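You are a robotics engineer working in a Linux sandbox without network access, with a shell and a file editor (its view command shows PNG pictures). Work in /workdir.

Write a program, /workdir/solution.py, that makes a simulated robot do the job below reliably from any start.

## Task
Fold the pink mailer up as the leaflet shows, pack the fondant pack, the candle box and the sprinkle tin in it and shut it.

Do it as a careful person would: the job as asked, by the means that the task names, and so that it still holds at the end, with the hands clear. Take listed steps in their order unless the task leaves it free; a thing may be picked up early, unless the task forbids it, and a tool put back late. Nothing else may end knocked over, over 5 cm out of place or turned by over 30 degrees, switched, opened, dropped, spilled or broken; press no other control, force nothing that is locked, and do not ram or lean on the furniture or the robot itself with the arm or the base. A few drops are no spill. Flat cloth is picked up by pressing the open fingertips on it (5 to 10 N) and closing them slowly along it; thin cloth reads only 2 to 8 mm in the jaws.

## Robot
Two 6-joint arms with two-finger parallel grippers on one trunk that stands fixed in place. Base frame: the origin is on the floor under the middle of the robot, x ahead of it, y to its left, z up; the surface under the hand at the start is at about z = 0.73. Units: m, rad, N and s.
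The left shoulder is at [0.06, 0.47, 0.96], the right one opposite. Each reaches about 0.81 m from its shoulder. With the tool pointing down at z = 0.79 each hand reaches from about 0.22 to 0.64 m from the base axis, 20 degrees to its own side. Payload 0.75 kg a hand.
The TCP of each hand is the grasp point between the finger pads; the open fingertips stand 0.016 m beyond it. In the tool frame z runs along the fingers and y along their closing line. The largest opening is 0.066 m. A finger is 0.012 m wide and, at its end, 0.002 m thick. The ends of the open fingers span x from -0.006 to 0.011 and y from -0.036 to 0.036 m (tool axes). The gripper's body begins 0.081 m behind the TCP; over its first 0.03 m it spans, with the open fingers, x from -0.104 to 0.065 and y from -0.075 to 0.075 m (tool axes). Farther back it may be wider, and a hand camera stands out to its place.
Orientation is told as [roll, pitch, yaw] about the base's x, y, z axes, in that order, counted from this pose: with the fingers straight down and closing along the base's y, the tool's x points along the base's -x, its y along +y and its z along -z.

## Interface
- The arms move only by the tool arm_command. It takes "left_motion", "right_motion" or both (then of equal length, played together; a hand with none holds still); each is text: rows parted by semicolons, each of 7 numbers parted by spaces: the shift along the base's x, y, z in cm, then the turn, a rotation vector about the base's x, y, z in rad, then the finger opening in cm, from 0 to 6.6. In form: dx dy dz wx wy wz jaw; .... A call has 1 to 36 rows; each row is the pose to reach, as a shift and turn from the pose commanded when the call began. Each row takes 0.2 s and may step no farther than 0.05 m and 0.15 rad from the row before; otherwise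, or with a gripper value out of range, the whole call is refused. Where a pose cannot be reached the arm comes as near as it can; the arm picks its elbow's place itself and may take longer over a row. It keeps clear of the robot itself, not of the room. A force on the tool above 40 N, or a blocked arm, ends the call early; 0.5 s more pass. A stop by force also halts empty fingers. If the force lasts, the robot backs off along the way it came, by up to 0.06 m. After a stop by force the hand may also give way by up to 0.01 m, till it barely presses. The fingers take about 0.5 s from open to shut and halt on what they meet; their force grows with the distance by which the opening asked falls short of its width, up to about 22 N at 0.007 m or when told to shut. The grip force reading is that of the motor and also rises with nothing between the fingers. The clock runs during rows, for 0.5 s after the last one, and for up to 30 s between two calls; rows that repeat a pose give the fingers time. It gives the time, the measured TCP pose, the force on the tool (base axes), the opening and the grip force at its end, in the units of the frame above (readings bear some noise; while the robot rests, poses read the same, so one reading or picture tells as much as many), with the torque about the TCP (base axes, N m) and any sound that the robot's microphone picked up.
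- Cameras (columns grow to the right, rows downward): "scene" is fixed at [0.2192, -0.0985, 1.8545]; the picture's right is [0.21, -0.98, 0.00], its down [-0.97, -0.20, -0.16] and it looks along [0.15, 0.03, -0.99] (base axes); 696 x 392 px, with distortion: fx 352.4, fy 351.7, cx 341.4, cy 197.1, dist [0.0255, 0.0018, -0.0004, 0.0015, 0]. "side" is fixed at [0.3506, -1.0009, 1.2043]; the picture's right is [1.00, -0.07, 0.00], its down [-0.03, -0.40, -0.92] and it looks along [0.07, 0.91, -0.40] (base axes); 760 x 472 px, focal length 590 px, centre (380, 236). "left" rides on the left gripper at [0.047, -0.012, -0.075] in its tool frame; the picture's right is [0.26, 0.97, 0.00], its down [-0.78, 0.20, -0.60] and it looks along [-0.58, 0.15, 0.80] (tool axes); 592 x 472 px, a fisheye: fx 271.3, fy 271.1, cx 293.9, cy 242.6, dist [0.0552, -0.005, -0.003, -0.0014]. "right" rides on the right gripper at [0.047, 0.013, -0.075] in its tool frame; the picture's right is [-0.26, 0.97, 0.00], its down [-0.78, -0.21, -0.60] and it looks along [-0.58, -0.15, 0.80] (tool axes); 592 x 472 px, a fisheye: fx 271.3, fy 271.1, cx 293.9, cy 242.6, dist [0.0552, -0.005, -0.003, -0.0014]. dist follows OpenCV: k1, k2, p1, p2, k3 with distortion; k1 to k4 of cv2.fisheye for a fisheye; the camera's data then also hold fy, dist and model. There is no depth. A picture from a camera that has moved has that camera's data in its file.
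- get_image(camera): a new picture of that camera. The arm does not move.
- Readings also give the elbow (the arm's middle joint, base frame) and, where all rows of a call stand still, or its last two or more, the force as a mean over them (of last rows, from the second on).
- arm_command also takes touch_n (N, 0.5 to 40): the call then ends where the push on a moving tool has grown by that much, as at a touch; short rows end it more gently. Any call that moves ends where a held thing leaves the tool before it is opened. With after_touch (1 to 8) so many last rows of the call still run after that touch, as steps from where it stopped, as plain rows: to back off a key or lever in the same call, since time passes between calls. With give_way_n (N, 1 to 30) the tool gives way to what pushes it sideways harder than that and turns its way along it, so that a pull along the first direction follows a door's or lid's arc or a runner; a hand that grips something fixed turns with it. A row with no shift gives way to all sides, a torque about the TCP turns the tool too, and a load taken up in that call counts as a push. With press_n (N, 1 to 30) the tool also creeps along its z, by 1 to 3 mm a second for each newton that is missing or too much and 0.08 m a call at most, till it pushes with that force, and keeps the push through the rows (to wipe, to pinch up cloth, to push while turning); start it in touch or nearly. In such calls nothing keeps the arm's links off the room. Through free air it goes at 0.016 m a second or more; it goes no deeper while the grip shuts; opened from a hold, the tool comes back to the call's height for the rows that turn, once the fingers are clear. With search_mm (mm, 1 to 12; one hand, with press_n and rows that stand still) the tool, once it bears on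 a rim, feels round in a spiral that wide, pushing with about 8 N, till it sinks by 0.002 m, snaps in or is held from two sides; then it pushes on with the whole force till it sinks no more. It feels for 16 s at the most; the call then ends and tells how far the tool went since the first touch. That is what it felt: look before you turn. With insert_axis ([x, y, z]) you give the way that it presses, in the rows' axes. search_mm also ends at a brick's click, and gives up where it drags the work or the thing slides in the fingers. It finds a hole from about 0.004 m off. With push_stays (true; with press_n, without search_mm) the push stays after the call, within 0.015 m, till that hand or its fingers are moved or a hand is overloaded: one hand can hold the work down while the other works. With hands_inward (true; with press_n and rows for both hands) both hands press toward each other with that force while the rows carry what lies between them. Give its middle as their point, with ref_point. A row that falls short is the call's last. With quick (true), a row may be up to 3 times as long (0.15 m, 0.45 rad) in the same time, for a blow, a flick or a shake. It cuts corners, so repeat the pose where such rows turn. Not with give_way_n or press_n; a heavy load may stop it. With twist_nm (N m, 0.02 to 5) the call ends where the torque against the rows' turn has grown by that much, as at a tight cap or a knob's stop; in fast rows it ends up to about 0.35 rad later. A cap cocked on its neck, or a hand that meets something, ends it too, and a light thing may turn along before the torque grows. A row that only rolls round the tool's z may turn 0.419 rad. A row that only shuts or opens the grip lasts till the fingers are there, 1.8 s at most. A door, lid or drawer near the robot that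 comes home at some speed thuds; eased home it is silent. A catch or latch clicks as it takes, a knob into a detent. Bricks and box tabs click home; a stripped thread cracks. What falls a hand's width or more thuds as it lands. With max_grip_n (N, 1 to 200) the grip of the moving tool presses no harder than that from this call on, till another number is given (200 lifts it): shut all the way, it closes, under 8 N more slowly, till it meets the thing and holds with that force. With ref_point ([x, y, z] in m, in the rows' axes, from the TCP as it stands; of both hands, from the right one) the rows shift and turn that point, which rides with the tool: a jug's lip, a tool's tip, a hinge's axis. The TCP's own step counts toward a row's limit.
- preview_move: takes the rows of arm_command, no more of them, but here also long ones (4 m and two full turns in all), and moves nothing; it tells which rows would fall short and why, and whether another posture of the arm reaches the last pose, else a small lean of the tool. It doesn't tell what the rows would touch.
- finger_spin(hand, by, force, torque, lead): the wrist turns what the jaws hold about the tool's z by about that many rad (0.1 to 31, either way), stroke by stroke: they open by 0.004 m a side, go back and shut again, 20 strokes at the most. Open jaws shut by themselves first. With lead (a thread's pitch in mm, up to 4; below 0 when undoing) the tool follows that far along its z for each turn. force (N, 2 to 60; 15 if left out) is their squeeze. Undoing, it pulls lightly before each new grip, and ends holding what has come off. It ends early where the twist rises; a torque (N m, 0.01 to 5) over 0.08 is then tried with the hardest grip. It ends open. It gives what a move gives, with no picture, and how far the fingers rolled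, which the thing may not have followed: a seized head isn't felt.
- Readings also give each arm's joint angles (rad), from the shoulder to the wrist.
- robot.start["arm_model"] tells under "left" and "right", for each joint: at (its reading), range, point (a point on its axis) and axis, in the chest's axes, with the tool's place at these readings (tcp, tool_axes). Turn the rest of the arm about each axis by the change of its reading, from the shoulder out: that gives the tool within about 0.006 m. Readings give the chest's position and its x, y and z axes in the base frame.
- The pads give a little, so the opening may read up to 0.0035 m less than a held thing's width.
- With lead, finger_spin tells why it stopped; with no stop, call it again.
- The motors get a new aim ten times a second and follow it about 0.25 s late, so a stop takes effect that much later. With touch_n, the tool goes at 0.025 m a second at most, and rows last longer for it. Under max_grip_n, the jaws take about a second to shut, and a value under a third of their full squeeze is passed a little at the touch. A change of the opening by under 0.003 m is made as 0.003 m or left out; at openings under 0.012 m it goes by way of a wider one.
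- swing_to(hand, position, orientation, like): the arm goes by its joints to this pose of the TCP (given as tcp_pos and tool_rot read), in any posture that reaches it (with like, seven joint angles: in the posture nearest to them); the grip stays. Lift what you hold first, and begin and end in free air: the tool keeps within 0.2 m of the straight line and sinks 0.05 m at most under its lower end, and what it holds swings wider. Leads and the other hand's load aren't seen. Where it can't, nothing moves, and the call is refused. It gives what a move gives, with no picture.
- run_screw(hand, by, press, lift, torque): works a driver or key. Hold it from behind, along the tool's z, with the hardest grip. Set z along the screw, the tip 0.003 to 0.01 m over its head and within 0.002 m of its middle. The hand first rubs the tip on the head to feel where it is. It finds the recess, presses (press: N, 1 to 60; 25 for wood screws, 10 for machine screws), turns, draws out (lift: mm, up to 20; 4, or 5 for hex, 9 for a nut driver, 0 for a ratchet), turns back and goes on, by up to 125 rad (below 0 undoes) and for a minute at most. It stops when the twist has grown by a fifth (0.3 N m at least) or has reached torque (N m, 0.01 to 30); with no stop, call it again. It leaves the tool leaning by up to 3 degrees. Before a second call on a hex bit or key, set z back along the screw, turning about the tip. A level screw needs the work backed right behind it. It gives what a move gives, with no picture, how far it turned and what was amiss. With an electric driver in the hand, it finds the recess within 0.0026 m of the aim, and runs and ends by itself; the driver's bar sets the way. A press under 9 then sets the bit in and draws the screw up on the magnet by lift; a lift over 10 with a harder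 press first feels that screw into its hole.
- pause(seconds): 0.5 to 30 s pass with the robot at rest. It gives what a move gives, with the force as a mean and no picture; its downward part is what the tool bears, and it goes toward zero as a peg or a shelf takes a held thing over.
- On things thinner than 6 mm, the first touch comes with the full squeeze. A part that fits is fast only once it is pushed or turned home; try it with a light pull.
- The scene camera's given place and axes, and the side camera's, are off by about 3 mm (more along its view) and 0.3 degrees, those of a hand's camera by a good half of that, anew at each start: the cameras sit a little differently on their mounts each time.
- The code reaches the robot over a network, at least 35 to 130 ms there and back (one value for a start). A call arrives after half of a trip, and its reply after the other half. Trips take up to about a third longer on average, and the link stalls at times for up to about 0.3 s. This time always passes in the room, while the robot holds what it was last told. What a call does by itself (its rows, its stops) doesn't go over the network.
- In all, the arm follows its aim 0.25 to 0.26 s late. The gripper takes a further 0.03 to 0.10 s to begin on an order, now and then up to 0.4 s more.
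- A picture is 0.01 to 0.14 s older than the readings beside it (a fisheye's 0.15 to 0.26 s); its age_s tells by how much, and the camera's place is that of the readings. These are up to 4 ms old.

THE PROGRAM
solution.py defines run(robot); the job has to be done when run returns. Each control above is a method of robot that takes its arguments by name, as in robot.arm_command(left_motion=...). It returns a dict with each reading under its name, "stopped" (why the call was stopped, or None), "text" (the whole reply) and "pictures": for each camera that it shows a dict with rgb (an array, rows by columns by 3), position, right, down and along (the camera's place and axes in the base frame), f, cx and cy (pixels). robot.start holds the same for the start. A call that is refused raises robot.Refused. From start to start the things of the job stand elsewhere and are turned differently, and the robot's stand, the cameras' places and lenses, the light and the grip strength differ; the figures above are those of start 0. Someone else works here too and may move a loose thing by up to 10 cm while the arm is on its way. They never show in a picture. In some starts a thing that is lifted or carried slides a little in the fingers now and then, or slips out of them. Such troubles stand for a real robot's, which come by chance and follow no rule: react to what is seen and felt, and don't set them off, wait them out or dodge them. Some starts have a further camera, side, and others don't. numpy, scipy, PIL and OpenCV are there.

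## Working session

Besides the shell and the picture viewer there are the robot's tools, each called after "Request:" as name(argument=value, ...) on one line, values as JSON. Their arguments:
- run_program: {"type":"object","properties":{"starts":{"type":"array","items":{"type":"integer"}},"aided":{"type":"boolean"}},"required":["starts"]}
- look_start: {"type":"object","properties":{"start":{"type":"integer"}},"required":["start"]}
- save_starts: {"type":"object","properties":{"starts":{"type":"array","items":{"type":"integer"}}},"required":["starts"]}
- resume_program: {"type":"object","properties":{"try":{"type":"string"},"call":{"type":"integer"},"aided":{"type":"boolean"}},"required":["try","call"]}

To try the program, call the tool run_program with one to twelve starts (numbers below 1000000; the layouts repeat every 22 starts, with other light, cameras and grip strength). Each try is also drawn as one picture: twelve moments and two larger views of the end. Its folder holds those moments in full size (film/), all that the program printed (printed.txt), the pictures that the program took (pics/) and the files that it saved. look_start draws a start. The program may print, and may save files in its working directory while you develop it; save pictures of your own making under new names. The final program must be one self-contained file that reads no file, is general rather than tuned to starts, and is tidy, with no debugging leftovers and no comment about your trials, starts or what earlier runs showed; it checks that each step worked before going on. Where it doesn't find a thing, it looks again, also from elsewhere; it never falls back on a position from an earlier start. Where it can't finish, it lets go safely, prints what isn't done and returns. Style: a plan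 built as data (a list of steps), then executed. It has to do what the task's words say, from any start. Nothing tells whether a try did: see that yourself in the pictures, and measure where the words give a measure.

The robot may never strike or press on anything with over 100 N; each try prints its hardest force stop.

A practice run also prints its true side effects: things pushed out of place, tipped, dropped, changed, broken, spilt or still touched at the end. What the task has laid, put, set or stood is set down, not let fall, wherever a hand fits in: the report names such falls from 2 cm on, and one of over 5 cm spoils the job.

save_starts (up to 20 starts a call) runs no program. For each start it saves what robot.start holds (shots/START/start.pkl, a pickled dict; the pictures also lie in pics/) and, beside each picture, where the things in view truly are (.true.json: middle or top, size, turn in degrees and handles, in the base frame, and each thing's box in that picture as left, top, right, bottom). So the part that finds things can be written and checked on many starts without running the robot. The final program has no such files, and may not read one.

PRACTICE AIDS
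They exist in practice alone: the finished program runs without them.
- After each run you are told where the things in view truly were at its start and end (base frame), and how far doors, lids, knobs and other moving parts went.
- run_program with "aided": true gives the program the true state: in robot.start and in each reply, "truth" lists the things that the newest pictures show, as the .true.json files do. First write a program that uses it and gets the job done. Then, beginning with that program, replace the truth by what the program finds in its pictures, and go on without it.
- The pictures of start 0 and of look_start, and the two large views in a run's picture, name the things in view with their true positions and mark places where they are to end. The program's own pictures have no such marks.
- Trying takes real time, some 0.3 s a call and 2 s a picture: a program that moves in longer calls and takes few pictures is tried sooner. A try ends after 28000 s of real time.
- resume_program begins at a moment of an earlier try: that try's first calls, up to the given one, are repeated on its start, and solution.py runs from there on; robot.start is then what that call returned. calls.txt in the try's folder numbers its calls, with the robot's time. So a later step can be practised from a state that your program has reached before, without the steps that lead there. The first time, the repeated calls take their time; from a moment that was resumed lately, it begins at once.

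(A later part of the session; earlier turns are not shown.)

```bash
cd /workdir && cat src/p1.py src/p2.py
```

```text
"""Folds the pink mailer up, packs the three goods in it and shuts it.

Places on the mailer are given in its own frame: u towards the lid, v to its left, w up from the table.
"""
import math
from collections import namedtuple
from functools import partial

import cv2
import numpy as np
from scipy.ndimage import map_coordinates
from scipy.spatial.transform import Rotation

DEG = math.pi / 180
TABLE = 0.730
HALF = 0.0014                                   # half the card's thickness
OPEN = 0.066
TIP = np.array([0.004, 0, 0.016])               # midway between the fingertips, in the tool frame
DOWN = np.diag([-1.0, 1, -1])
U, V, W = np.eye(3)
ZERO = np.zeros(3)
HANDS = ('left', 'right')

Good = namedtuple('Good', 'length width hues saturation lean')      # lean: of the hand that carries it
GOODS = {'candle box': Good(0.085, 0.045, (195, 235), 0.25, 25), 'fondant pack': Good(0.075, 0.046, (68, 125), 0.22, 26),
         'sprinkle tin': Good(0.05, 0.05, (39, 58), 0.46, 32)}
GOODS_HEIGHT = 0.017
BOARD = np.array([0.065, 0.14, 0.008])          # half the width and length, and the height, of the board under the goods


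class Failed(Exception):
    """A step could not be brought about."""


class Missed(Failed):
    """A step's motions went as planned and left the hand free, but the card is not as it should be."""


# ---------------------------------------------------------------- geometry

def vec(*values):
    return np.array(values, float)


def unit(v):
    return np.asarray(v, float) / np.linalg.norm(v)


def cos_sin(degrees):
    return math.cos(degrees * DEG), math.sin(degrees * DEG)


def turn(axis, angle):
    """The rotation about a unit axis."""
    k = np.array([[0, -axis[2], axis[1]], [axis[2], 0, -axis[0]], [-axis[1], axis[0], 0]])
    return np.eye(3) + math.sin(angle) * k + (1 - math.cos(angle)) * k @ k


def from_rotvec(v):
    return Rotation.from_rotvec(v).as_matrix()


def to_rotvec(rot):
    return Rotation.from_matrix(rot).as_rotvec()


def nearest_rotation(columns):
    a, _, b = np.linalg.svd(np.array(columns, float).T)
    return a @ b


def lean(towards, degrees):
    """The direction that leans from the vertical towards a level one."""
    c, s = cos_sin(degrees)
    return c * W + s * unit(towards)


def tool_axes(wrist, eye):
    """The tool's orientation with the wrist, and the camera, to these sides of the fingertips."""
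    z = -unit(wrist)
    x = unit(eye - z * (eye @ z))
    return np.c_[x, np.cross(z, x), z]


# ---------------------------------------------------------------- the blank

def blank_panels():
    """Name: (parent, a point of the crease, its axis, outline), as the blank lies flat."""
    def box(u0, u1, v0, v1):
        return [(u0, v0), (u1, v0), (u1, v1), (u0, v1)]

    def corner(v, first):
        return [(0.292 + 0.022 * c, v + 0.022 * s) for c, s in (cos_sin(first + 30 * k) for k in range(4))]

    ear = np.array([(.0625, .09), (.0625, .141), (.066, .145), (.114, .145), (.128, .12), (.1305, .09)])
    wing = np.array([(.135, .082), (.139, .102), (.148, .117), (.162, .131), (.183, .146), (.218, .146), (.24, .082)])
    inner = np.array([(-.0565, .173), (.0565, .173), (.054, .2445), (-.054, .2445)])
    tuck = [(.2467, -.078)] + corner(-.056, -90) + corner(.056, 0) + [(.2467, .078)]
    panels = {'base': (None, ZERO, V, box(-.059, .059, -.093, .093)),
              'front': ('base', -.059 * U, V, box(-.132, -.059, -.09, .09)),
              'back': ('base', .059 * U, -V, box(.059, .132, -.09, .09)),
              'lid': ('back', .132 * U, -V, box(.132, .2467, -.082, .082)),
              'tuck': ('lid', .2467 * U, -V, tuck)}
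    for side, s in (('left', 1), ('right', -1)):
        panels.update({
            side + ' front ear': ('front', s * .09 * V, s * U, ear * (-1, s)),
            side + ' back ear': ('back', s * .09 * V, s * U, ear * (1, s)),
            side + ' wing': ('lid', s * .082 * V, s * U, wing * (1, s)),
            side + ' outer': ('base', s * .093 * V, s * U, box(-.0598, .0598, s * .093, s * .1663)),
            side + ' top': (side + ' outer', s * .1663 * V, s * U, box(-.0565, .0565, s * .1663, s * .173)),
            side + ' inner': (side + ' top', s * .173 * V, s * U, inner * (1, s))})
    return panels


class Blank:
    """The blank as jointed slabs. Its state is x, y, z, yaw, pitch, roll and the angle of each crease."""

    def __init__(self):
        self.panels = blank_panels()
        self.names = list(self.panels)
        self.index = {name: 5 + k for k, name in enumerate(self.names) if k}
        self.size = 5 + len(self.names)
        self.moved_by = np.zeros((len(self.names), self.size))
        self.planes = np.tile([0, 0, 1, HALF], (len(self.names), 12, 1))
        self.planes[:, 1, 2] = -1
        self.plane_is_cut = np.zeros((len(self.names), 12), bool)
        samples = []
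        for k, (name, (parent, _, _, outline)) in enumerate(self.panels.items()):
            self.moved_by[k, :6] = 1
            if parent:
                self.moved_by[k] = self.moved_by[self.names.index(parent)]
                self.moved_by[k, 5 + k] = 1
            creases = [(p, axis) for n, (owner, p, axis, _) in self.panels.items() if owner and name in (n, owner)]
            corners = np.c_[np.array(outline), np.zeros(len(outline))]
            for e, (a, b) in enumerate(zip(corners, np.roll(corners, -1, 0))):
                out = np.cross(unit(b - a), W)
                out *= np.sign(out @ (a - corners.mean(0)))
                cut = all(np.linalg.norm(np.cross((a + b) / 2 - p, axis)) > 1e-4 for p, axis in creases)
                self.planes[k, 2 + e] = *out, out @ a
                self.plane_is_cut[k, 2 + e] = cut
                count = max(1, int(np.linalg.norm(b - a) / 0.004))
                for point in a + (b - a) * (np.arange(count)[:, None] + 0.5) / count:
                    if not (point[0] < -.13 and abs(point[1]) < .012):      # the thumb notch
                        samples.append((k, point, out))
        self.owner, self.points, self.outward = (np.array(column) for column in zip(*samples))

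    def place(self, x):
        """Each panel's rotation and shift, and the twist (axis, shift at the origin) of each state variable."""
        rot, origin = np.eye(3), x[:3]
        twists = [np.r_[ZERO, axis] for axis in np.eye(3)]
        for axis, angle in zip((W, V, U), x[3:6]):
            twists.append(np.r_[rot @ axis, np.cross(origin, rot @ axis)])
            rot = rot @ turn(axis, angle)
        rots, shifts = [rot], [origin]
        for name in self.names[1:]:
            parent, point, axis, _ = self.panels[name]
            rot, shift = rots[self.names.index(parent)], shifts[self.names.index(parent)]
            fold = turn(axis, x[self.index[name]])
            twists.append(np.r_[rot @ axis, np.cross(rot @ point + shift, rot @ axis)])
            rots.append(rot @ fold)
            shifts.append(shift + rot @ (point - fold @ point))
        return np.array(rots), np.array(shifts), np.array(twists)

    def cast(self, rots, shifts, origin, rays):
        """How far each ray goes till it meets the card, and whether it meets a pink face there."""
        depth, pink = np.full(len(rays), np.inf), np.zeros(len(rays), bool)
        for planes, is_cut, rot, shift in zip(self.planes, self.plane_is_cut, rots, shifts):
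            slope = rays @ (rot @ planes[:, :3].T) + 1e-12
            reach = (planes[:, 3] - planes[:, :3] @ ((origin - shift) @ rot)) / slope
            entries = np.where(slope < 0, reach, -np.inf)
            entry = entries.max(1)
            hit = (entry > 0) & (entry < np.where(slope > 0, reach, np.inf).min(1)) & (entry < depth)
            depth[hit], pink[hit] = entry[hit], ~is_cut[entries[hit].argmax(1)]
        return depth, pink


BLANK = Blank()


# ---------------------------------------------------------------- the arms

class Chain:
    """The kinematics of one arm."""
    JOINTS = [0, 1, 3, 4, 5, 6]

    def __init__(self, model, chest):
        self.home, self.points, self.axes, self.limits = (
            np.array(model[key], float)[self.JOINTS] for key in ('at', 'point', 'axis', 'range'))
        self.points += chest
        self.axes /= np.linalg.norm(self.axes, axis=1)[:, None]
        self.tcp, self.rot = np.array(model['tcp']) + chest, nearest_rotation(model['tool_axes'])

    def joints(self, q):
        """The TCP, the tool's axes, and each joint's point and axis."""
        rot, shift, points, axes = np.eye(3), ZERO, [], []
        for point, axis, angle in zip(self.points, self.axes, q - self.home):
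            points.append(rot @ point + shift)
            axes.append(rot @ axis)
            step = turn(axis, angle)
            rot, shift = rot @ step, shift + rot @ (point - step @ point)
        return rot @ self.tcp + shift, rot @ self.rot, np.array(points), np.array(axes)

    def forward(self, q):
        return self.joints(q)[:2]

    def jacobian(self, q):
        tcp, rot, points, axes = self.joints(q)
        return tcp, rot, np.vstack([np.cross(axes, tcp - points).T, axes.T])

    def inverse(self, tcp, rot, q, damping=1e-5, steps=40):
        q = np.array(q, float)
        for _ in range(steps):
            now, rot_now, jac = self.jacobian(q)
            error = np.r_[tcp - now, to_rotvec(rot @ rot_now.T)]
            if np.abs(error).max() < 1e-5:
                break
            step = jac.T @ np.linalg.solve(jac @ jac.T + damping * np.eye(6), error)
            q += step * min(1, 0.4 / np.abs(step).max())
        return q

    def posture(self, tcp, rot):
        """Joint angles for a pose, elbow up and forearm not upside down; None if it is out of reach."""
        wrist = tcp - 0.2 * rot[:, 2] - self.points[1]
        ahead = self.points[4] - self.points[1]
        waist = self.home[0] + math.atan2(wrist[1], wrist[0]) - math.atan2(ahead[1], ahead[0])
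        for roll in (0, 2, -2):
            q = self.inverse(tcp, rot, [waist, 0.4, 1.3, 0, 1.3, waist + roll], 1e-4, 80)
            if (math.cos(q[3]) * np.sign(q[4]) < -0.6) != (q[4] < 0):
                q[3:] = q[3] + math.pi, -q[4], q[5] + math.pi
            q = self.inverse(tcp, rot, (q + math.pi) % (2 * math.pi) - math.pi)
            within = np.all(q > self.limits[:, 0]) and np.all(q < self.limits[:, 1])
            if within and np.linalg.norm(self.forward(q)[0] - tcp) < 1e-3:
                return q
        return None


# ---------------------------------------------------------------- seeing

class View:
    """One picture, with what is needed to match the blank to it."""

    def __init__(self, camera, picture, arm=None):
        self.camera, self.picture, self.rgb = camera, picture, picture['rgb']
        self.rot = nearest_rotation([picture[key] for key in ('right', 'down', 'along')])
        self.position = np.array(picture['position'], float)
        self.chain = arm and arm.chain
        if arm:                                 # a hand's camera is kept in the tool frame
            self.q = arm.q.copy()
            self.rot, self.position = arm.rot.T @ self.rot, arm.rot.T @ (self.position - arm.tcp)
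        colour = cv2.GaussianBlur(self.rgb.astype(np.float32), (0, 0), 0.7) + 4
        self.light = colour.mean(2)
        self.hue, self.saturation, _ = cv2.split(cv2.cvtColor(colour - 4, cv2.COLOR_RGB2HSV))
        self.pinkness = (colour[..., 0] + colour[..., 2] - 2 * colour[..., 1]) / (3 * self.light)
        pink = (self.pinkness > 0.09) & (self.light > 60)
        level = np.percentile(self.light[pink], 75) if pink.sum() > 200 else 150
        dark = cv2.morphologyEx((self.light < 0.42 * level).astype(np.uint8), cv2.MORPH_OPEN, np.ones((7, 7), np.uint8))
        self.hidden = cv2.dilate(dark, np.ones((5, 5), np.uint8))

    def pixels(self, local):
        """Where points given in the camera's frame show."""
        p = self.picture
        x, y, z = np.moveaxis(local, -1, 0)
        if p.get('model') == 'fisheye':
            r = np.hypot(x, y) + 1e-12
            angle = np.arctan2(r, z)
            scale = angle * np.polyval([*p['dist'][::-1], 1], np.minimum(angle, 1.3) ** 2) / r
            a, b = scale * x, scale * y
        else:
            a, b = x / z, y / z
            if 'dist' in p:
                k1, k2, p1, p2, k3 = p['dist']
                r2 = a * a + b * b
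                scale = np.polyval([k3, k2, k1, 1], r2)
                a, b = (a * scale + 2 * p1 * a * b + p2 * (r2 + 2 * a * a),
                        b * scale + p1 * (r2 + 2 * b * b) + 2 * p2 * a * b)
        return np.stack([p['f'] * a + p['cx'], p.get('fy', p['f']) * b + p['cy']], -1)

    def rays(self, pixels):
        """The unit rays through pixels, in the camera's frame."""
        p = self.picture
        guess = (pixels - (p['cx'], p['cy'])) / p['f']
        for _ in range(6):
            r = np.linalg.norm(guess, axis=-1, keepdims=True) + 1e-12
            angle = r if p.get('model') == 'fisheye' else np.arctan(r)
            rays = np.concatenate([guess / r * np.sin(angle), np.cos(angle)], -1)
            guess = guess + 0.9 * (pixels - self.pixels(rays)) / p['f']
        return rays

    def sample(self, image, pixels, outside):
        return map_coordinates(image, [pixels[..., 1], pixels[..., 0]], order=1, cval=outside, output=np.float32)


Fit = namedtuple('Fit', 'hits misses')           # of the outline's points that should show


class Tracker:
    """A Kalman filter over the blank's state, the arms' joint offsets and the cameras' mounting errors."""

    def __init__(self):
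        n = BLANK.size
        self.offsets = {'left': slice(n, n + 6), 'right': slice(n + 6, n + 12)}
        self.mounts = {name: slice(n + 12 + 6 * k, n + 18 + 6 * k) for k, name in enumerate((*HANDS, 'scene'))}
        self.x = np.zeros(n + 30)
        self.x[2] = TABLE + HALF
        self.cov = np.diag(np.r_[.02, .02, 2e-4, .1, 2e-3, 2e-3, [3e-3] * (n - 6), ([.015] * 3 + [.04] * 3) * 2,
                                 ([.0015] * 3 + [.003] * 3) * 2, [.003, .003, .006], [.005] * 3] ** 2)

    def angle(self, panel):
        return self.x[BLANK.index[panel]] / DEG

    def doubt(self, panel):
        return math.sqrt(self.cov[BLANK.index[panel], BLANK.index[panel]]) / DEG

    def reset(self, i, value, spread):
        self.x[i], self.cov[i], self.cov[:, i] = value, 0, 0
        self.cov[i, i] = spread ** 2

    def expect(self, panel, degrees, spread):
        self.reset(BLANK.index[panel], degrees * DEG, spread * DEG)

    def loosen(self, shift=0.0, yaw=0.0, panels=(), degrees=0.0):
        """Allows for the blank's having slid, turned or bent by about that much."""
        self.cov[[0, 1, 3], [0, 1, 3]] += vec(shift, shift, yaw * DEG) ** 2
        for panel, i in BLANK.index.items():
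            self.cov[i, i] += ((degrees if panel in panels else 1) * DEG) ** 2

    def arm_moved(self, hand):
        self.cov[self.offsets[hand], self.offsets[hand]] += np.eye(6) * 0.003 ** 2

    def calibrate(self, view):
        """Finds how a hand's camera is mounted, from the outline of the open fingers."""
        def shown(places, error):
            return view.pixels((places - view.position - error[:3]) @ from_rotvec(error[3:]) @ view.rot)

        edges = [((-.0009, .0325, .0152), (.01, 0, 0)), ((-.0009, .0325, .0152), (-.0031, 0, -.018)),
                 ((.0091, .0336, .0152), (.0039, .0059, -.017))]
        corner, way = (np.repeat(np.r_[a, np.multiply(a, (1, -1, 1))], 4, 0) for a in zip(*edges))
        points = corner + way * np.tile([.2, .4, .6, .8], 6)[:, None]
        middle = np.sign(points) * (0, .034, 0) + (.005, 0, .008)
        mount = self.mounts[view.camera]
        error, prior = np.zeros(6), np.linalg.inv(self.cov[mount, mount])
        for span in (14, 14, 8, 4, 3):
            pixels = shown(points, error)
            normal = (shown(points + 0.01 * way, error) - pixels)[:, ::-1] * (1, -1)
            normal *= (np.sign(np.sum(normal * (pixels - shown(middle, error)), 1)) / np.linalg.norm(normal, axis=1))[:, None]
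            jac = np.stack([np.sum(normal * (shown(points, error + d) - pixels), 1) for d in 1e-5 * np.eye(6)], 1) / 1e-5
            steps = np.arange(-span, span, 0.25)
            light = view.sample(view.light, pixels[:, None] + steps[:, None] * normal[:, None], 0)
            rise = light[:, 6:] - light[:, :-6]
            off = steps[3:-3][rise.argmax(1)]
            weight = (rise.max(1) > 15) / (1 + (3 * off / span) ** 2)
            info = prior + jac.T * weight @ jac
            error += np.linalg.solve(info, jac.T @ (weight * off) - prior @ error)
        self.x[mount], self.cov[mount, mount] = error, np.linalg.inv(info)

    def touch(self, arm, point, height):
        """Takes in that a point of the tool is at this height."""
        tcp, rot, jac = arm.chain.jacobian(arm.q + arm.offsets)
        row = np.zeros(len(self.x))
        row[self.offsets[arm.name]] = jac[2] + np.cross(rot @ point, W) @ jac[3:]
        gain = self.cov @ row / (row @ self.cov @ row + 0.0004 ** 2)
        self.x += gain * (height - (tcp + rot @ point)[2])
        self.cov -= np.outer(gain, row @ self.cov)

    def camera(self, view, x=None):
        """The camera's true axes and place, and the twist that each state variable gives it."""
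        x = self.x if x is None else x
        twists, origin, frame = np.zeros((len(x), 6)), ZERO, np.eye(3)
        if view.chain:
            origin, frame, points, axes = view.chain.joints(view.q + x[self.offsets[view.camera]])
            twists[self.offsets[view.camera]] = np.c_[axes, np.cross(points, axes)]
        error = x[self.mounts[view.camera]]
        position = origin + frame @ (view.position + error[:3])
        twists[self.mounts[view.camera]] = np.block([[0 * frame, frame.T], [frame.T, np.cross(position, frame.T)]])
        return frame @ from_rotvec(error[3:]) @ view.rot, position, twists

    def outline(self, view, x):
        """The pixels where pink should end, the outward direction there, and how the state moves them along it."""
        rots, shifts, twists = BLANK.place(x)
        cam, origin, cam_twists = self.camera(view, x)
        rot = rots[BLANK.owner]
        points = np.einsum('nij,nj->ni', rot, BLANK.points) + shifts[BLANK.owner]
        outward, face = np.einsum('nij,nj->ni', rot, BLANK.outward), rot[:, :, 2]
        points += face * HALF * np.sign(np.sum(face * (origin - points), 1))[:, None]
        local = (points - origin) @ cam
        pixels = view.pixels(local)
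        slope = np.stack([view.pixels(local + 1e-5 * axis) - pixels for axis in cam], -1) / 1e-5
        along = np.einsum('nij,nj->ni', slope, np.cross(face, outward))
        normal = along[:, ::-1] * (1, -1) / np.linalg.norm(along, axis=1, keepdims=True)
        normal *= np.sign(np.einsum('ni,nij,nj->n', normal, slope, outward))[:, None]
        size = view.rgb.shape[1::-1]
        ids = np.flatnonzero((local[:, 2] > 0.02) & np.all((pixels > 4) & (pixels < np.array(size) - 5), 1))
        probes = np.concatenate([pixels[ids] + k * normal[ids] for k in (-2.5, -0.4, 1, 2.5)])
        depth, pink = (a.reshape(4, -1) for a in BLANK.cast(rots, shifts, origin, view.rays(probes) @ cam.T))
        in_sight = depth[1] > np.linalg.norm(local[ids], axis=1) - 0.008
        ids = ids[in_sight & pink[0] & pink[1] & ~pink[2] & ~pink[3]]
        gradient = np.einsum('ni,nij->nj', normal[ids], slope[ids])
        lever = np.c_[np.cross(points[ids], gradient), gradient]
        jac = -lever @ cam_twists.T
        jac[:, :BLANK.size] = lever @ twists.T * BLANK.moved_by[BLANK.owner[ids]]
        return pixels[ids], normal[ids], jac

    def match(self, view, x, share):
        """Seeks the edge of the pink near each outline pixel: how far off it is, and how far it was sought."""
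        pixels, normal, jac = self.outline(view, x)
        span = np.clip(2.5 * share * np.sqrt(np.sum(jac @ self.cov * jac, 1)), 3, 40)
        steps = np.arange(-2 * int(span.max(initial=3)) - 4, 2 * int(span.max(initial=3)) + 5) / 2
        line = pixels[:, None] + steps[:, None] * normal[:, None]
        pink, hidden = view.sample(view.pinkness, line, 0), view.sample(view.hidden, line, 1) > 0
        drop, steep = pink[:, :-8] - pink[:, 8:], pink[:, 3:-5] - pink[:, 5:-3]
        steps = steps[4:-4]
        good = (drop > 0.05) & (pink[:, :-8] > 0.07) & ~hidden[:, :-8] & ~hidden[:, 8:] & (abs(steps) <= span[:, None])
        score = good * (drop + 2 * steep) * (1 - 0.3 * (steps / span[:, None]) ** 2)
        shown = ~hidden[:, hidden.shape[1] // 2]
        return np.where(score.max(1) > 0, steps[score.argmax(1)], np.nan), span, jac, shown

    def update(self, *views):
        """Fits the state to pictures."""
        prior, x = np.linalg.inv(self.cov), self.x.copy()
        for share in (1, 0.7, 0.5, 0.3, 0.2, 0.1, 0.05, 0):
            off, span, jac, shown = (np.concatenate(a) for a in zip(*(self.match(v, x, share) for v in views)))
            found = ~np.isnan(off)
            step = np.zeros(len(x))
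            for _ in range(4):
                scale = span[found] / 3
                weight = 1 / (1 + ((off[found] - jac[found] @ step) / scale) ** 2) ** 2 / (4 * scale)
                info = prior + jac[found].T * weight @ jac[found]
                step = np.linalg.solve(info, jac[found].T @ (weight * off[found]) + prior @ (self.x - x))
            x += step
        self.x, self.cov = x, np.linalg.inv(info)
        return Fit(np.sum(shown & (abs(off) < 1.6)), np.sum(shown & ~(abs(off) < 1.6)))

    def choose(self, views, guesses):
        """Fits the state from several guesses, each a change to the tracker, and keeps the one that fits best."""
        before, tried = (self.x, self.cov), []
        for guess in guesses:
            self.x, self.cov = (a.copy() for a in before)
            guess()
            tried.append((self.update(*views), self.x, self.cov))
        fit, self.x, self.cov = max(tried, key=lambda t: t[0].hits - t[0].misses)
        return fit

    def search(self, view):
        """Finds the blank anywhere on the table, folded as it is known to be."""
        cam, origin, _ = self.camera(view)
        cell = 0.005
        grid = np.stack(np.meshgrid(np.arange(-.15, .95, cell), np.arange(-.85, .55, cell), [TABLE], indexing='ij'), -1)[:, :, 0]
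        pixels = view.pixels((grid - origin) @ cam)
        vote = np.where(view.sample(view.pinkness, pixels, 0) > 0.06, 1, -1) * (view.sample(view.hidden, pixels, 1) == 0)
        best = (-np.inf, None)
        for yaw in self.x[3] + np.arange(-90, 91, 3) * DEG:
            x = self.x.copy()
            x[3] = yaw
            rots, shifts, _ = BLANK.place(x)
            shape = np.zeros((141, 141), np.uint8)
            for (_, _, _, outline), rot, shift in zip(BLANK.panels.values(), rots, shifts):
                rays = np.array(outline) @ rot[:, :2].T + shift - origin
                flat = (origin + rays * (TABLE - origin[2]) / rays[:, 2:] - x[:3])[:, 1::-1]
                cv2.fillConvexPoly(shape, np.round(flat / cell + 70).astype(np.int32), 1)
            rim = cv2.dilate(shape, np.ones((9, 9), np.uint8))
            scores = cv2.matchTemplate(vote.astype(np.float32), 2 * shape.astype(np.float32) - rim, cv2.TM_CCORR) / rim.sum()
            row, column = np.unravel_index(scores.argmax(), scores.shape)
            best = max(best, (scores.max(), (*grid[row + 70, column + 70, :2], yaw)))
        for i, value, spread in zip((0, 1, 3), best[1], (0.01, 0.01, 4 * DEG)):
            self.reset(i, value, spread)

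    def patch(self, view, good, top):
        """The points on the table, taken at this height, that show in a good's colour."""
        cam, origin, _ = self.camera(view)
        coloured = (view.hue > good.hues[0]) & (view.hue < good.hues[1]) & (view.saturation > good.saturation) & (view.light > 35)
        rays = view.rays(np.argwhere(coloured)[:, ::-1].astype(float)) @ cam.T
        rays = rays[rays[:, 2] < -0.4]
        points = (origin + rays * (top - origin[2]) / rays[:, 2:])[:, :2]
        return points[(points[:, 0] > 0.12) & (points[:, 0] < 0.72)]

    def sight(self, view, good, top):
        """Seeks a good whose top is at this height. Gives its place (x, y, yaw), if it shows whole."""
        origin, points = self.camera(view)[1], self.patch(view, good, top)
        if len(points) < 25:
            return None
        some = points[::1 + len(points) // 400]
        middle = some[np.sum(np.linalg.norm(some[:, None] - some, axis=2) < 0.04, 1).argmax()]
        for radius in (0.08, 0.065, np.hypot(good.length, good.width) / 2 + 0.008):
            near = points[np.linalg.norm(points - middle, axis=1) < radius]
            middle = np.percentile(near, (3, 97), axis=0).mean(0)
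        angles = np.arange(72) * 5 * DEG
        normals = np.c_[np.cos(angles), np.sin(angles)]
        extent = np.percentile(near @ normals.T, 99.7, axis=0)
        shrink, basis, fits = GOODS_HEIGHT / (origin[2] - top + GOODS_HEIGHT), np.c_[normals, np.ones(72)], []
        for yaw in np.arange(180) * DEG:
            shape = good.length / 2 * abs(np.cos(angles - yaw)) + good.width / 2 * abs(np.sin(angles - yaw))
            if good.length == good.width:
                shape = np.full(72, good.width / 2)
            sides = shrink * np.maximum(0, normals @ (origin[:2] - middle) - shape)
            (x, y, bias), misfit = np.linalg.lstsq(basis, extent - shape - sides, rcond=None)[:2]
            fits.append((math.sqrt(misfit[0] / 72), abs(bias), x, y, yaw))
        misfit, bias, *place = min(fits)
        self.last = misfit, bias  # DEV
        return np.array(place) if misfit < 0.0023 and bias < 0.005 else None
```

```bash
cd /workdir && cat src/p3.py src/p5.py src/dev.py
```

```text
# ---------------------------------------------------------------- moving

Pose = namedtuple('Pose', 'tip rot jaw push')


def pose(point, wrist, eye, jaw=0.0, push=ZERO, finger=None):
    """A hand's pose. With finger, the fingertip on that side is at the point, otherwise the middle of both."""
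    rot = tool_axes(wrist, eye)
    if finger is not None:
        point = point - rot[:, 1] * np.sign(rot[:, 1] @ finger) * jaw / 2
    return Pose(point, rot, jaw, push)


def between(a, b, count):
    """So many poses from just after a up to b."""
    rotation = to_rotvec(b.rot @ a.rot.T)
    return [Pose(a.tip + f * (b.tip - a.tip), from_rotvec(f * rotation) @ a.rot, a.jaw + f * (b.jaw - a.jaw),
                 a.push + f * (b.push - a.push)) for f in np.arange(1, count + 1) / count]


def moved(p, by):
    return p._replace(tip=p.tip + by)


def apart(a, b):
    return np.linalg.norm(b.tip - a.tip), np.linalg.norm(to_rotvec(b.rot @ a.rot.T))


def other(hand):
    return HANDS[1 - HANDS.index(hand)]


def block(middle, half, yaw=0.0):
    """The planes (normal, offset) round an upright box."""
    normals = np.tile(np.vstack([np.eye(3), -np.eye(3)]) @ turn(W, yaw).T, (2, 1))
    return np.c_[normals, normals @ middle + np.tile(half, 4)]


class Arm:
    """One arm. It is led in true places; its orders make up for the joints' offsets, sag, friction and softness."""
    STIFFNESS = vec(75, 185, 210, 80, 120, 20)

    def __init__(self, name, start, tracker):
        self.name, self.tracker = name, tracker
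        self.chain = Chain(start['arm_model'][name], np.array(start['chest position']))
        self.read(start)
        self.jaw, self.slack = self.gap, np.zeros((2, 6))
        self.load = np.zeros((0, 4))            # what it holds, as balls in the tool frame
        self.rest_on_readings()

    def read(self, reply):
        self.tcp = np.array(reply[self.name + '_tcp_pos'])
        self.rot = Rotation.from_euler('xyz', reply[self.name + '_tool_rot']).as_matrix() @ DOWN
        self.q = self.chain.inverse(self.tcp, self.rot, np.array(reply[self.name + '_joint angles'])[Chain.JOINTS], 1e-3, 2)
        self.gap, self.squeeze = reply[self.name + '_finger_gap'], reply[self.name + '_finger_force']
        self.force = np.array(reply[self.name + '_ft_force'])  # DEV

    def rest_on_readings(self):
        self.order = Pose(self.tcp, self.rot, self.jaw, ZERO)
        self.aim, self.push = self.q.copy(), ZERO
        self.heading = np.zeros(6)

    @property
    def offsets(self):
        return self.tracker.x[self.tracker.offsets[self.name]]

    def pose_at(self, q):
        tcp, rot = self.chain.forward(q + self.offsets)
        return Pose(tcp + rot @ TIP, rot, self.jaw, self.push)

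    def next_order(self, goal):
        q = self.chain.inverse(goal.tip - goal.rot @ TIP, goal.rot, self.aim + self.offsets) - self.offsets
        self.heading = np.clip(self.heading + (q - self.aim) / 0.0015, -1, 1)
        self.aim, self.jaw, self.push = q, goal.jaw, goal.push
        points = self.chain.joints(q)[2]
        reach = np.linalg.norm((points[4] - points[1])[:2])
        friction = (vec(.0055, .003 + .022 * reach, .0065, .002, .002, .002) + self.slack[1]) * self.heading
        sag = vec(0, -.04 * reach, -.008, 0, 0, 0) + self.slack[0]
        load = self.chain.jacobian(q)[2].T @ np.r_[goal.push, np.cross(goal.rot @ TIP, goal.push)] / self.STIFFNESS
        return Pose(*self.chain.forward(q + friction + sag + load), goal.jaw, ZERO)

    def learn(self, gain):
        """Puts what the free arm is off its aim down to sag and friction, half each."""
        miss = gain / 2 * np.clip(self.aim - self.q, -0.012, 0.012) * (abs(self.heading) > 0.9)
        self.slack = np.clip(self.slack + (miss, miss * self.heading), -0.012, 0.012)


class Room:
    """What one arm has to keep clear of. The arms are taken as balls, all else as convex blocks."""
    FINGER = np.array([(.004, .003, .011, .007), (.005, .006, -.002, .01), (.006, .009, -.018, .014), (.005, .012, -.038, .02),
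                       (.003, .012, -.062, .027)])
    BODY = np.array([(0, y, -.096, .03) for y in (-.055, -.02, .02, .055)] + [
        (.044, 0, -.082, .034), (-.05, 0, -.105, .033), (-.082, 0, -.105, .033), (0, 0, -.14, .045), (0, 0, -.19, .045)])
    FIXED = [block((0.5, 0, 0.6), (1, 1.5, TABLE - 0.6)), block((0, 0, 0.8), (0.18, 0.6, 0.035)),
             block((0.06, 0.47, 0.9), (0.08, 0.08, 0.08)), block((0.06, -0.47, 0.9), (0.08, 0.08, 0.08)),
             block((0.9, 0, 0.7), (0.22, 1, 0.3))]

    def __init__(self, rig, hand, jaw):
        self.arm, self.jaw, mate = rig.arms[hand], jaw, rig.arms[other(hand)]
        self.mate = self.balls(mate, mate.q + mate.offsets, mate.gap)
        rots, shifts, _ = BLANK.place(rig.tracker.x)
        normals = BLANK.planes[..., :3] @ rots.transpose(0, 2, 1)
        panels = np.dstack([normals, BLANK.planes[..., 3] + np.einsum('pij,pj->pi', normals, shifts)])
        self.blocks = np.array([*panels, *self.FIXED, *rig.obstacles])

    def balls(self, arm, q, jaw):
        tcp, rot, joints, _ = arm.chain.joints(q)
        finger = self.FINGER + (0, jaw / 2, 0, 0)
        hand = np.vstack([finger, finger * (1, -1, 1, 1), self.BODY, arm.load])
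        forearm = np.c_[np.linspace(joints[2], joints[4], 8), [0.04] * 8]
        return np.vstack([np.c_[hand[:, :3] @ rot.T + tcp, hand[:, 3]], forearm])

    def clearances(self, q):
        """From each block, and from the other arm."""
        balls = self.balls(self.arm, q, self.jaw)
        blocks = (self.blocks[..., :3] @ balls[:, :3].T - self.blocks[..., 3:]).max(1)
        mate = np.linalg.norm(self.mate[:, None, :3] - balls[:, :3], axis=2) - self.mate[:, 3:]
        return np.r_[(blocks - balls[:, 3]).min(1), (mate - balls[:, 3]).min()]

    def ease(self, p):
        """How far (about in m) a pose is from the arm's limits and from the plate between the arms."""
        chain = self.arm.chain
        q = chain.posture(p.tip - p.rot @ TIP, p.rot)
        if q is None:
            return -1
        joints, balls, plate = chain.joints(q)[2], self.balls(self.arm, q, p.jaw), self.FIXED[1]
        return min(0.6 - np.linalg.norm(joints[4] - joints[1]), 0.2 * np.min(abs(chain.limits.T - q)), 0.1 * abs(q[4]),
                   np.min((plate[:, :3] @ balls[:, :3].T - plate[:, 3:]).max(0) - balls[:, 3]))

    def route(self, start, goal):
        """A short chain of postures with free ways between them."""
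        def free(a, b):
            return all(np.all(self.clearances(q) > need) for q in np.linspace(a, b, 2 + int(abs(b - a).max() / 0.03))[1:-1])

        need = np.minimum(self.clearances(start), self.clearances(goal)).clip(max=0.025) - 0.003
        if free(start, goal):
            return [start, goal]
        chance = np.random.default_rng(0)
        spread = vec(.5, .5, .5, .3, .4, .3) * chance.random((600, 1))
        stops = start + (goal - start) * chance.random((600, 1)) + spread * chance.standard_normal((600, 6))
        low, high = self.arm.chain.limits.T
        stops = [q for q in stops if np.all((q > low + 0.1) & (q < high - 0.1)) and q[4] > 0.3]
        stops = [q for q in stops if self.clearances(q).min() > 0.03]
        stops.sort(key=lambda q: np.linalg.norm(q - start) + np.linalg.norm(q - goal))
        firsts, lasts = [], []
        for q in stops:
            from_start, to_goal = free(start, q), free(q, goal)
            if from_start and to_goal:
                return [start, q, goal]
            for a, b in [(q, b) for b in lasts[:8] if from_start] + [(a, q) for a in firsts[:8] if to_goal]:
                if free(a, b):
                    return [start, a, b, goal]
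            firsts, lasts = firsts + [q] * from_start, lasts + [q] * to_goal
        raise Failed('no free way for the arm')


class Rig:
    """The robot, with the tracker that keeps its hands and the blank in one frame."""

    def __init__(self, robot):
        self.robot, self.tracker, self.obstacles, self.clicks = robot, Tracker(), [], 0
        self.arms = {hand: Arm(hand, robot.start, self.tracker) for hand in HANDS}

    def call(self, control, **arguments):
        reply = getattr(self.robot, control)(**arguments)
        if 'left_tcp_pos' in reply:
            for arm in self.arms.values():
                arm.read(reply)
            self.clicks += sum(line.count('click') for line in reply['text'].splitlines() if line.startswith('heard'))
        return reply

    def view(self, camera):
        return View(camera, self.call('get_image', camera=camera)['pictures'][camera], self.arms.get(camera))

    def where(self, hand):
        return self.arms[hand].pose_at(self.arms[hand].q)

    def goal(self, hand):
        return self.arms[hand].pose_at(self.arms[hand].aim)

    def move(self, hand, goals, pace=0.04, stay=0, free=False, **options):
        """Goes through the poses, by pace metres a row. A move through free air also trims the arm's bias."""
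        arm, last, orders = self.arms[hand], self.goal(hand), []
        order = arm.order
        for goal in goals:
            shift, angle = apart(last, goal)
            rows = max(shift / pace, angle / 0.13, np.linalg.norm(goal.push - last.push) / 3, 0.5)
            for step in between(last, goal, math.ceil(rows)):
                previous, order = order, arm.next_order(step)
                shift, angle = apart(previous, order)
                orders += between(previous, order, math.ceil(max(shift / 0.049, angle / 0.148, 0.5)))
            last = goal
        orders += [order] * stay
        while orders:
            rows = []
            while orders and len(rows) < 36 and apart(arm.order, orders[0])[1] < 2.6:
                order = orders.pop(0)
                rows.append(np.r_[100 * (order.tip - arm.order.tip), to_rotvec(order.rot @ arm.order.rot.T),
                                  np.clip(100 * order.jaw, 0, 6.6)])
            motion = ';'.join(' '.join('%.4f' % value for value in row) for row in rows)
            reply = self.call('arm_command', **{hand + '_motion': motion}, **options)
            arm.order = order
            if reply['stopped'] or 'out of reach' in reply['text']:
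                arm.rest_on_readings()
                raise Failed('the %s arm stopped short (%s)' % (hand, reply['stopped'] or 'out of reach'))
        if free:
            arm.learn(0.5)
        self.tracker.arm_moved(hand)

    def trim(self, hand, tolerance=0.0015):
        """Takes out what the tip, standing free, is still off its goal."""
        arm, goal = self.arms[hand], self.goal(hand)
        for _ in range(4):
            if apart(self.where(hand), goal)[0] > tolerance:
                arm.learn(0.5)
                arm.aim = arm.q.copy()
                self.move(hand, [goal], stay=1)

    def travel(self, hand, goal):
        """Goes through free air to a pose, round whatever is in the way."""
        arm = self.arms[hand]
        q = arm.chain.posture(goal.tip - goal.rot @ TIP, goal.rot)
        if q is None:
            raise Failed('the %s arm cannot reach %s' % (hand, goal.tip.round(2)))
        stops = Room(self, hand, max(arm.jaw, goal.jaw)).route(arm.aim + arm.offsets, q)
        path = []
        for a, b in zip(stops, stops[1:]):
            leg = [arm.pose_at(q - arm.offsets)._replace(jaw=goal.jaw, push=ZERO) for q in np.linspace(a, b, 2 + int(abs(b - a).max() / 0.11))]
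            if a[4] * b[4] < 0:                 # the wrist passes through straight, which only a swing does smoothly
                self.move(hand, path)
                arm.aim, path, leg = b - arm.offsets, [], leg[-1:] * 2
                self.swing(hand, arm.next_order(leg[0]._replace(jaw=arm.jaw)), arm.aim)
            path += leg[1:]
        self.move(hand, path, stay=2, free=True)

    def swing(self, hand, order, like):
        self.call('swing_to', hand=hand, position=list(order.tip), like=list(np.insert(like, 2, 0)),
                  orientation=list(Rotation.from_matrix(order.rot @ DOWN).as_euler('xyz')))
        self.arms[hand].order = order

    def easiest(self, choices):
        """Of choices of a hand and its poses, the first that is easy for the arm, or else the least hard."""
        def ease(choice):
            hand, *poses = choice
            return min(0.02, *(Room(self, hand, p.jaw).ease(p) for p in poses))

        return max(choices, key=ease)

    def anchor(self, hand, lift=0.01):
        """Makes the arm's commanded pose a known one."""
        arm = self.arms[hand]
        order = Pose(arm.tcp + lift * W, arm.rot, arm.jaw, ZERO)
        self.swing(hand, order, arm.q)
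        arm.rest_on_readings()
        arm.order = order


# ---------------------------------------------------------------- the plan

Hold = namedtuple('Hold', 'hand take release arguments', defaults=(Job.let_go, ()))
Step = namedtuple('Step', 'name stand hold work arguments', defaults=((),))

FOR_BACK_WALL = Hold('left', Job.hold_flap, arguments=(-0.042, 0.125, 41, 5, 5))
FOR_FRONT_WALL = Hold('left', Job.hold_flap, arguments=(-0.005, 0.14, 41, 15, -6))
ON_OUTER_WALL = Hold('left', Job.hold_flap, arguments=(-0.005, 0.14, 41))
ON_INNER_WALL = Hold('left', Job.hold_flap, arguments=(-0.01, 0.2, 35))
BY_BACK_WALL = Hold('left', Job.hold_back_wall, Job.let_go_of_back_wall)
ON_FINISHED_WALL = Hold('left', Job.hold_finished_wall)
ON_LEFT_RIDGE, ON_RIGHT_RIDGE = (Hold(hand, Job.hold_ridge) for hand in HANDS)

# For each stage, the places of the mailer (x, y, yaw in degrees) where both arms can work, the best first, given its
# present yaw. The blank turns easily only while it is flat, so it keeps its yaw till its front wall stands.
FLAT_YAWS = (-12, 4)
SWIVELLED = vec(0.34, -0.29, -2 * DEG)
ROWS = np.arange(-0.27, -0.331, -0.005)
STANDS = {
    'back wall': lambda yaw: [(0.35 - 0.0017 * yaw - dx, y, yaw) for y in ROWS for dx in (0, 0.015, 0.03)],
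    'front wall': lambda yaw: [(0.4 + 0.001 * yaw - dx, y, yaw) for y in ROWS for dx in (0, 0.008)],
    'right ears': lambda _: [(0.4 - 0.002 * more, y, 10 + more) for y in ROWS for more in (0, 6, 12)],
    'right wall': lambda _: [(0.4, y, 35) for y in ROWS[:6]],
    'left side': lambda _: [(0.36, y, 193) for y in (-0.21, -0.22)],
    'packing': lambda _: [(x, y, 280) for x, y in ((0.335, -0.11), (0.33, -0.122), (0.325, -0.135), (0.315, -0.145))],
    'lid': lambda _: [(0.335, y, 353) for y in (-0.175, -0.185)]}

PLAN = [
    Step('find the mailer and the goods', None, None, Job.survey),
    Step('lift the back wall', 'back wall', FOR_BACK_WALL, Job.lift_back_wall),
    Step('fold the back wall up', 'back wall', ON_INNER_WALL, Job.crease_back_wall),
    Step('lift the front wall', 'front wall', FOR_FRONT_WALL, Job.lift_front_wall),
    Step('fold the front wall up', 'front wall', ON_INNER_WALL, Job.crease_front_wall),
    Step('fold the right back ear in', 'right ears', ON_OUTER_WALL, Job.crease_ear, ('right', 'back')),
    Step('fold the right front ear in', 'right ears', ON_OUTER_WALL, Job.crease_ear, ('right', 'front')),
    Step('lift the edge of the right wall', 'right wall', ON_OUTER_WALL, Job.lift_inner_wall, ('right',)),
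    Step('raise the right wall', 'right wall', ON_OUTER_WALL, Job.raise_outer_wall, ('right',)),
    Step('bend the top of the right wall', 'right wall', BY_BACK_WALL, Job.crease_wall_top, ('right',)),
    Step('roll the right wall over', 'right wall', BY_BACK_WALL, Job.roll_wall_over, ('right',)),
    Step('fold the left back ear in', 'left side', ON_FINISHED_WALL, Job.crease_ear, ('left', 'back')),
    Step('fold the left front ear in', 'left side', ON_FINISHED_WALL, Job.crease_ear, ('left', 'front')),
    Step('lift the edge of the left wall', 'left side', ON_FINISHED_WALL, Job.lift_inner_wall, ('left',)),
    Step('raise the left wall', 'left side', ON_FINISHED_WALL, Job.raise_outer_wall, ('left',)),
    Step('bend the top of the left wall', 'left side', ON_FINISHED_WALL, Job.crease_wall_top, ('left',)),
    Step('roll the left wall over', 'left side', ON_FINISHED_WALL, Job.roll_wall_over, ('left',)),
    Step('pack the fondant pack', 'packing', None, Job.pack, ('fondant pack',)),
    Step('pack the candle box', 'packing', None, Job.pack, ('candle box',)),
    Step('pack the sprinkle tin', 'packing', None, Job.pack, ('sprinkle tin',)),
    Step('fold the tuck flap', 'lid', ON_RIGHT_RIDGE, Job.crease_tuck, ('left',)),
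    Step('fold the left wing', 'lid', ON_RIGHT_RIDGE, Job.crease_wing, ('left',)),
    Step('fold the right wing', 'lid', ON_LEFT_RIDGE, Job.crease_wing, ('right',)),
    Step('shut the lid', 'lid', ON_LEFT_RIDGE, Job.shut_lid)]


class Foreman:
    """Carries the plan out: brings the mailer to each step's stand, has it held, and repeats what did not work."""
    TRIES = 7
    REACH = 0.708                               # of the left hand's fingertips on the table, from its shoulder
    NEAREST = 0.295                             # their least x, for the hand to clear the plate between the arms

    def __init__(self, job):
        self.job, self.stand = job, None

    def gap_to_board(self, place):
        job = self.job
        x = job.tracker.x.copy()
        x[[0, 1, 3]] = place
        rots, shifts, _ = BLANK.place(x)
        points = np.einsum('nij,nj->ni', rots[BLANK.owner], BLANK.points) + shifts[BLANK.owner]
        board = block(vec(*job.board[:2], TABLE), (*BOARD[:2], 0.03), job.board[2])
        return (points @ board[:, :3].T - board[:, 3]).max(1).min()

    def best_place(self, step):
        """The first of the stand's places that is well clear of the board, or else the clearest."""
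        def merit(place):
            beyond = 0
            if step.hold and step.hold.take is Job.hold_flap:
                tip = self.job.placed(pose(vec(*step.hold.arguments[:2], 0), W, U), place).tip
                beyond = max(0, np.linalg.norm((tip - self.job.rig.arms['left'].chain.points[1])[:2]) - self.REACH, self.NEAREST - tip[0])
            return min(self.gap_to_board(place), 0.025) - 10 * beyond

        return max((vec(x, y, yaw * DEG) for x, y, yaw in STANDS[step.stand](self.job.place[2] / DEG)), key=merit)

    def release(self):
        job = self.job
        if job.holding:
            job.holding.release(job, job.holding.hand)
            job.holding = None

    def bring_to_stand(self, step):
        job = self.job
        for _ in range(6):
            yaw, flat = job.place[2] / DEG, job.tracker.angle('back') < 5
            if flat and not FLAT_YAWS[0] < yaw < FLAT_YAWS[1]:
                self.release()
                job.swivel(SWIVELLED)
                continue
            if not self.stand or self.stand[0] != step.stand:
                self.stand = step.stand, self.best_place(step)
            place, by_wall = self.stand[1], job.tracker.angle('front') > 55 and step.stand != 'front wall'
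            slack = (0.012, 0.012, 5 * DEG if by_wall else np.inf)
            if np.all(abs(job.place - place) < np.multiply(slack, 2 if job.holding else 1)):
                return
            self.release()
            job.park('left')
            job.carry(place) if by_wall else job.drag(*place[:2])
        raise Failed('the mailer cannot be brought to where the arms can work on it')

    def do(self, step):
        job = self.job
        if step.stand:
            self.bring_to_stand(step)
        if step.hold != job.holding:
            self.release()
            if step.hold:
                job.park(other(step.hold.hand))
                step.hold.take(job, step.hold.hand, *step.hold.arguments)
                job.holding = step.hold
        step.work(job, *step.arguments)

    def carry_out(self, plan):
        """Gives the steps that are left undone."""
        for k, step in enumerate(plan):
            afresh = False
            for tried in range(1, self.TRIES + 1):
                try:
                    if afresh:
                        self.job.withdraw()
                        self.job.find_mailer()
                    self.do(step)
                    break
                except (Failed, self.job.rig.robot.Refused) as trouble:
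                    print('%s: %s' % (step.name, trouble))
                    afresh = not isinstance(trouble, Missed) or tried % 3 == 0
            else:
                return plan[k:]
        self.release()
        return []


def run(robot):
    job = Job(robot)
    undone = Foreman(job).carry_out(PLAN)
    job.withdraw()
    print('Not done: ' + ', '.join(step.name for step in undone) if undone else 'The mailer is packed and shut.')


# ---------------------------------------------------------------- dev harness
import pickle, os, traceback
np.set_printoptions(precision=1, suppress=True, linewidth=200)
LOG = open('log.txt', 'w')
def log(*a): print(*a, file=LOG, flush=True)
TRUE = {'front': 'front wall', 'back': 'back wall', 'lid': 'lid', 'tuck': 'tuck flap'}
for _s in HANDS: TRUE.update({_s + ' front ear': _s + ' front ear', _s + ' back ear': _s + ' back ear', _s + ' wing': _s + ' lid wing', _s + ' outer': _s + ' outer wall', _s + ' top': _s + ' wall top', _s + ' inner': _s + ' inner wall'})
def short(n): return ''.join(w[0] for w in n.split()) if ' ' in n else n
SEEN = set()
HOLDS = [None] + [s.hold for s in PLAN]
class DevRig(Rig):
    n = 0; verbose = False; time = 0
    def call(s, control, **a):
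        r = Rig.call(s, control, **a); s.n += 1; s.time = r.get('time_s') or s.time
        if control == 'get_image':
            for t in r.get('truth', []): s.T[t['name'].replace('pink mailer ', '')] = t; s.fresh.add(t['name'].replace('pink mailer ', ''))
        elif 'left_ft_force' in r:
            f = max(np.linalg.norm(r[h + '_ft_force']) for h in HANDS)
            if f > 37 and f > getattr(s, 'top', 0) + 2: log('   FORCE', s.n, [np.array(r[h + '_ft_force']).round() for h in HANDS]); s.top = f
        for l in r.get('text', '').split('\n'):
            k = l.split(':')[0].strip()
            if l.strip() and not k.startswith(('left_', 'right_', 'left joints', 'right joints', 'time_s', 'chest', 'truth')) and l[:25] not in SEEN and control != 'get_image':
                if not l.startswith(('ok', 'done', 'moved')): log('   TEXT', s.n, l[:160])
                if not any(w in l.lower() for w in ('click', 'thud', 'sound', 'heard', 'stop')): SEEN.add(l[:25])
        return r
    def view(s, camera):
        v = Rig.view(s, camera); arm = s.arms.get(camera)
        s.saved.append(dict(n=s.n, camera=camera, picture={**v.picture, 'rgb': cv2.imencode('.png', v.rgb)[1]}, arm=arm and dict(q=arm.q, tcp=arm.tcp, rot=arm.rot, gap=arm.gap), x=s.tracker.x.copy(), cov=s.tracker.cov.copy(), T={k: t for k, t in s.T.items() if k in s.fresh}))
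        return v
class Dev(Job):
    watch = ()
    def __init__(s, robot, state=None):
        if state:
            S = pickle.load(open('/workdir/runs/' + state, 'rb')); robot.start['arm_model'] = S['model']; robot.start.setdefault('chest position', S['chest'])
            for k, v in S['read'].items(): robot.start.setdefault(k, v)
        Job.__init__(s, robot); r = s.rig; r.__class__ = DevRig; r.T = {}; r.fresh = set(); r.saved = []; s.start = robot.start; s.boss = DevForeman(s); s.said = {}
        if state:
            s.tracker.x[:], s.tracker.cov = S['x'], S['cov']; r.n = S['n']; r.T = S['T']; s.__dict__.update(S['job']); s.holding = HOLDS[S.get('holding', 0)]; s.boss.stand = S.get('stand'); s.note_obstacles(); s.said = {}
            for h in HANDS: r.arms[h].__dict__.update(S['arms'][h]); r.arms[h].order = Pose(*r.arms[h].order)
    def mark(s, name):
        r = s.rig
        pickle.dump(dict(model=s.start['arm_model'], chest=s.start['chest position'], read={k: v for k, v in s.start.items() if k.startswith(('left_', 'right_'))}, x=s.tracker.x, cov=s.tracker.cov, n=r.n, T=r.T,
                         job={k: v for k, v in s.__dict__.items() if k not in ('rig', 'tracker', 'start', 'boss', 'holding')}, holding=HOLDS.index(s.holding), stand=s.boss.stand,
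                         arms={h: {k: tuple(v) if k == 'order' else v for k, v in a.__dict__.items() if k not in ('tracker', 'chain')} for h, a in r.arms.items()}), open('s%d.pkl' % r.n, 'wb'))
        log('== s%d t=%.0f' % (r.n, r.time), name); r.top = 0
    def truth(s, pics=('side',), tag=''):
        r = s.rig; r.fresh = set()
        if not r.T: return
        for c in pics:
            try: r.call('get_image', camera=c)
            except r.robot.Refused: r.call('get_image', camera='scene')
        out = []; m = r.T.get('pink mailer')
        def say(k, v, tol, text):
            if k in r.fresh and np.abs(np.subtract(v, s.said.get(k, 0))).max() > tol: out.append(text); s.said[k] = v
        if m: say('pink mailer', [*m['centre'][:2], m['yaw'] / 500, m['tilt'] / 100], .003, '(%.3f %.3f %d%s)' % (*m['centre'][:2], m['yaw'] + 90, ' tilt %d' % m['tilt'] if m['tilt'] else ''))
        for n, t in TRUE.items():
            if t in r.T: say(t, r.T[t]['now'], 3.5, '%s=%.0f' % (short(n), r.T[t]['now']))
        for n in (*GOODS, 'goods board'):
            if n in r.T and m:
                c = np.array(r.T[n]['centre']); l = turn(W, -(m['yaw'] + 90) * DEG) @ (c - (*m['centre'][:2], TABLE)); inside = abs(l[0]) < .06 and abs(l[1]) < .095
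                s.said.setdefault(n, c)
                say(n, c, .003, '%s %s%s yaw %d tilt %d' % (n[:4], 'IN' * int(inside), ((l if inside else c) * 1000).round(), r.T[n].get('yaw', 0) - (m['yaw'] + 90) * inside, r.T[n].get('tilt', 0)))
        if out: log('   TRUE' + tag, ' '.join(out))
    def compare(s, what, fit=None):
        r = s.rig; m = r.T.get('pink mailer'); x = s.tracker.x; e = ''
        if m and 'pink mailer' in r.fresh:
            d = np.r_[(x[:2] - m['centre'][:2]) * 1000, (x[3] / DEG - m['yaw'] + 90) % 360 - 180]
            e = (str(d) if abs(d).max() > 11 or abs(d[2]) > 4 else '') + ' ' + ' '.join('%s %.0f/%.0f' % (short(n), s.tracker.angle(n), r.T[t]['now']) for n, t in TRUE.items() if t in r.fresh and (abs(s.tracker.angle(n) - r.T[t]['now']) > (11 if n.endswith('ear') else 6) and not (n.split()[-1] in ('top', 'inner', 'ear') and r.T[n.split()[0] + ' wall top']['now'] > 70) or n in s.watch))
        if e.strip() or fit and (fit.hits < 1.5 * fit.misses or fit.hits < 20): log('   %s@%d' % (what, r.n), '%d/%d' % fit if fit else '', e)
    def look(s, *cameras):
        s.rig.fresh = set(); fit = Job.look(s, *cameras); s.compare('look ' + '+'.join(c[0] for c in cameras), fit); return fit
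    def measure(s, panels, *a):
        s.rig.fresh = set(); Job.measure(s, panels, *a); w = s.watch; s.watch = (*w, *panels); s.compare('measure'); s.watch = w
        if not s.rig.T: log('   measure', *('%s %.0f' % (short(p), s.tracker.angle(p)) for p in panels))
    def find_mailer(s):
        s.rig.fresh = set(); Job.find_mailer(s); s.compare('find')
    def sight(s, view, name):
        p = Job.sight(s, view, name); t = s.rig.T.get(name)
        if s.board is not None: log('   sight', name[:4], view.camera[0], None if p is None else (np.r_[(p[:2] - t['centre'][:2]) * 1000, (p[2] / DEG - t.get('yaw', 0) + 90) % 180 - 90] if t else (p * (1000, 1000, 1 / DEG)).round()))
        return p
    def go(s, hand, *poses, **o):
        Job.go(s, hand, *poses, **o)
        if s.rig.verbose and (np.any(poses[-1].push) or o.get('pace', 1) < .015): s.show(hand)
    def show(s, hand):
        w, g = s.local(s.rig.where(hand)), s.local(s.rig.goal(hand)); a = s.rig.arms[hand]
        log('   ', hand[0], (w.tip * 1000).round(0), 'err', (w.tip - g.tip) * 1000, 'F', (turn(W, -s.tracker.x[3]) @ a.force).round(0), 'gap %.1f' % (a.gap * 1000), 'grip', a.squeeze)
    def wait(s, t):
        Job.wait(s, t); s.truth(tag='@wait')
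    def probe(s, hand='right'):
        s.truth(tag='@probe')
        if s.rig.verbose: s.show(hand)
    def drag(s, *a): log('   drag', (np.array(a) * 1000).round()); Job.drag(s, *a); s.truth(())
    def swivel(s, a): log('   swivel'); Job.swivel(s, a); s.truth()
    def carry(s, p): log('   carry', (p * (1000, 1000, 1 / DEG)).round()); Job.carry(s, p); s.truth()
class Stop(Exception): pass
class DevForeman(Foreman):
    fails = 0; most = 99
    def do(s, step):
        j = s.job; j.mark('%d %s' % (PLAN.index(step), step.name))
        try: Foreman.do(s, step)
        except (Failed, j.rig.robot.Refused) as e:
            log('   FAILED@%d' % j.rig.n, str(e)[:200], [f.name + ':%d' % f.lineno for f in traceback.extract_tb(e.__traceback__)[2:-1] if f.name not in ('go', 'move', 'call')][-3:]); j.truth(('side', 'scene')); s.fails += 1
            if s.fails > s.most: raise Stop()
            raise
        j.truth()
def run(robot):
    j = Dev(robot, STATE)
    try: script(j); j.mark('end')
    except Stop: log('STOP')
    except Failed as e: log('FAILED', e, traceback.format_exc().split('\n')[-6:-2:2])
    except Exception: log(traceback.format_exc()[-900:])
    finally: pickle.dump(j.rig.saved, open('views.pkl', 'wb'))
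```

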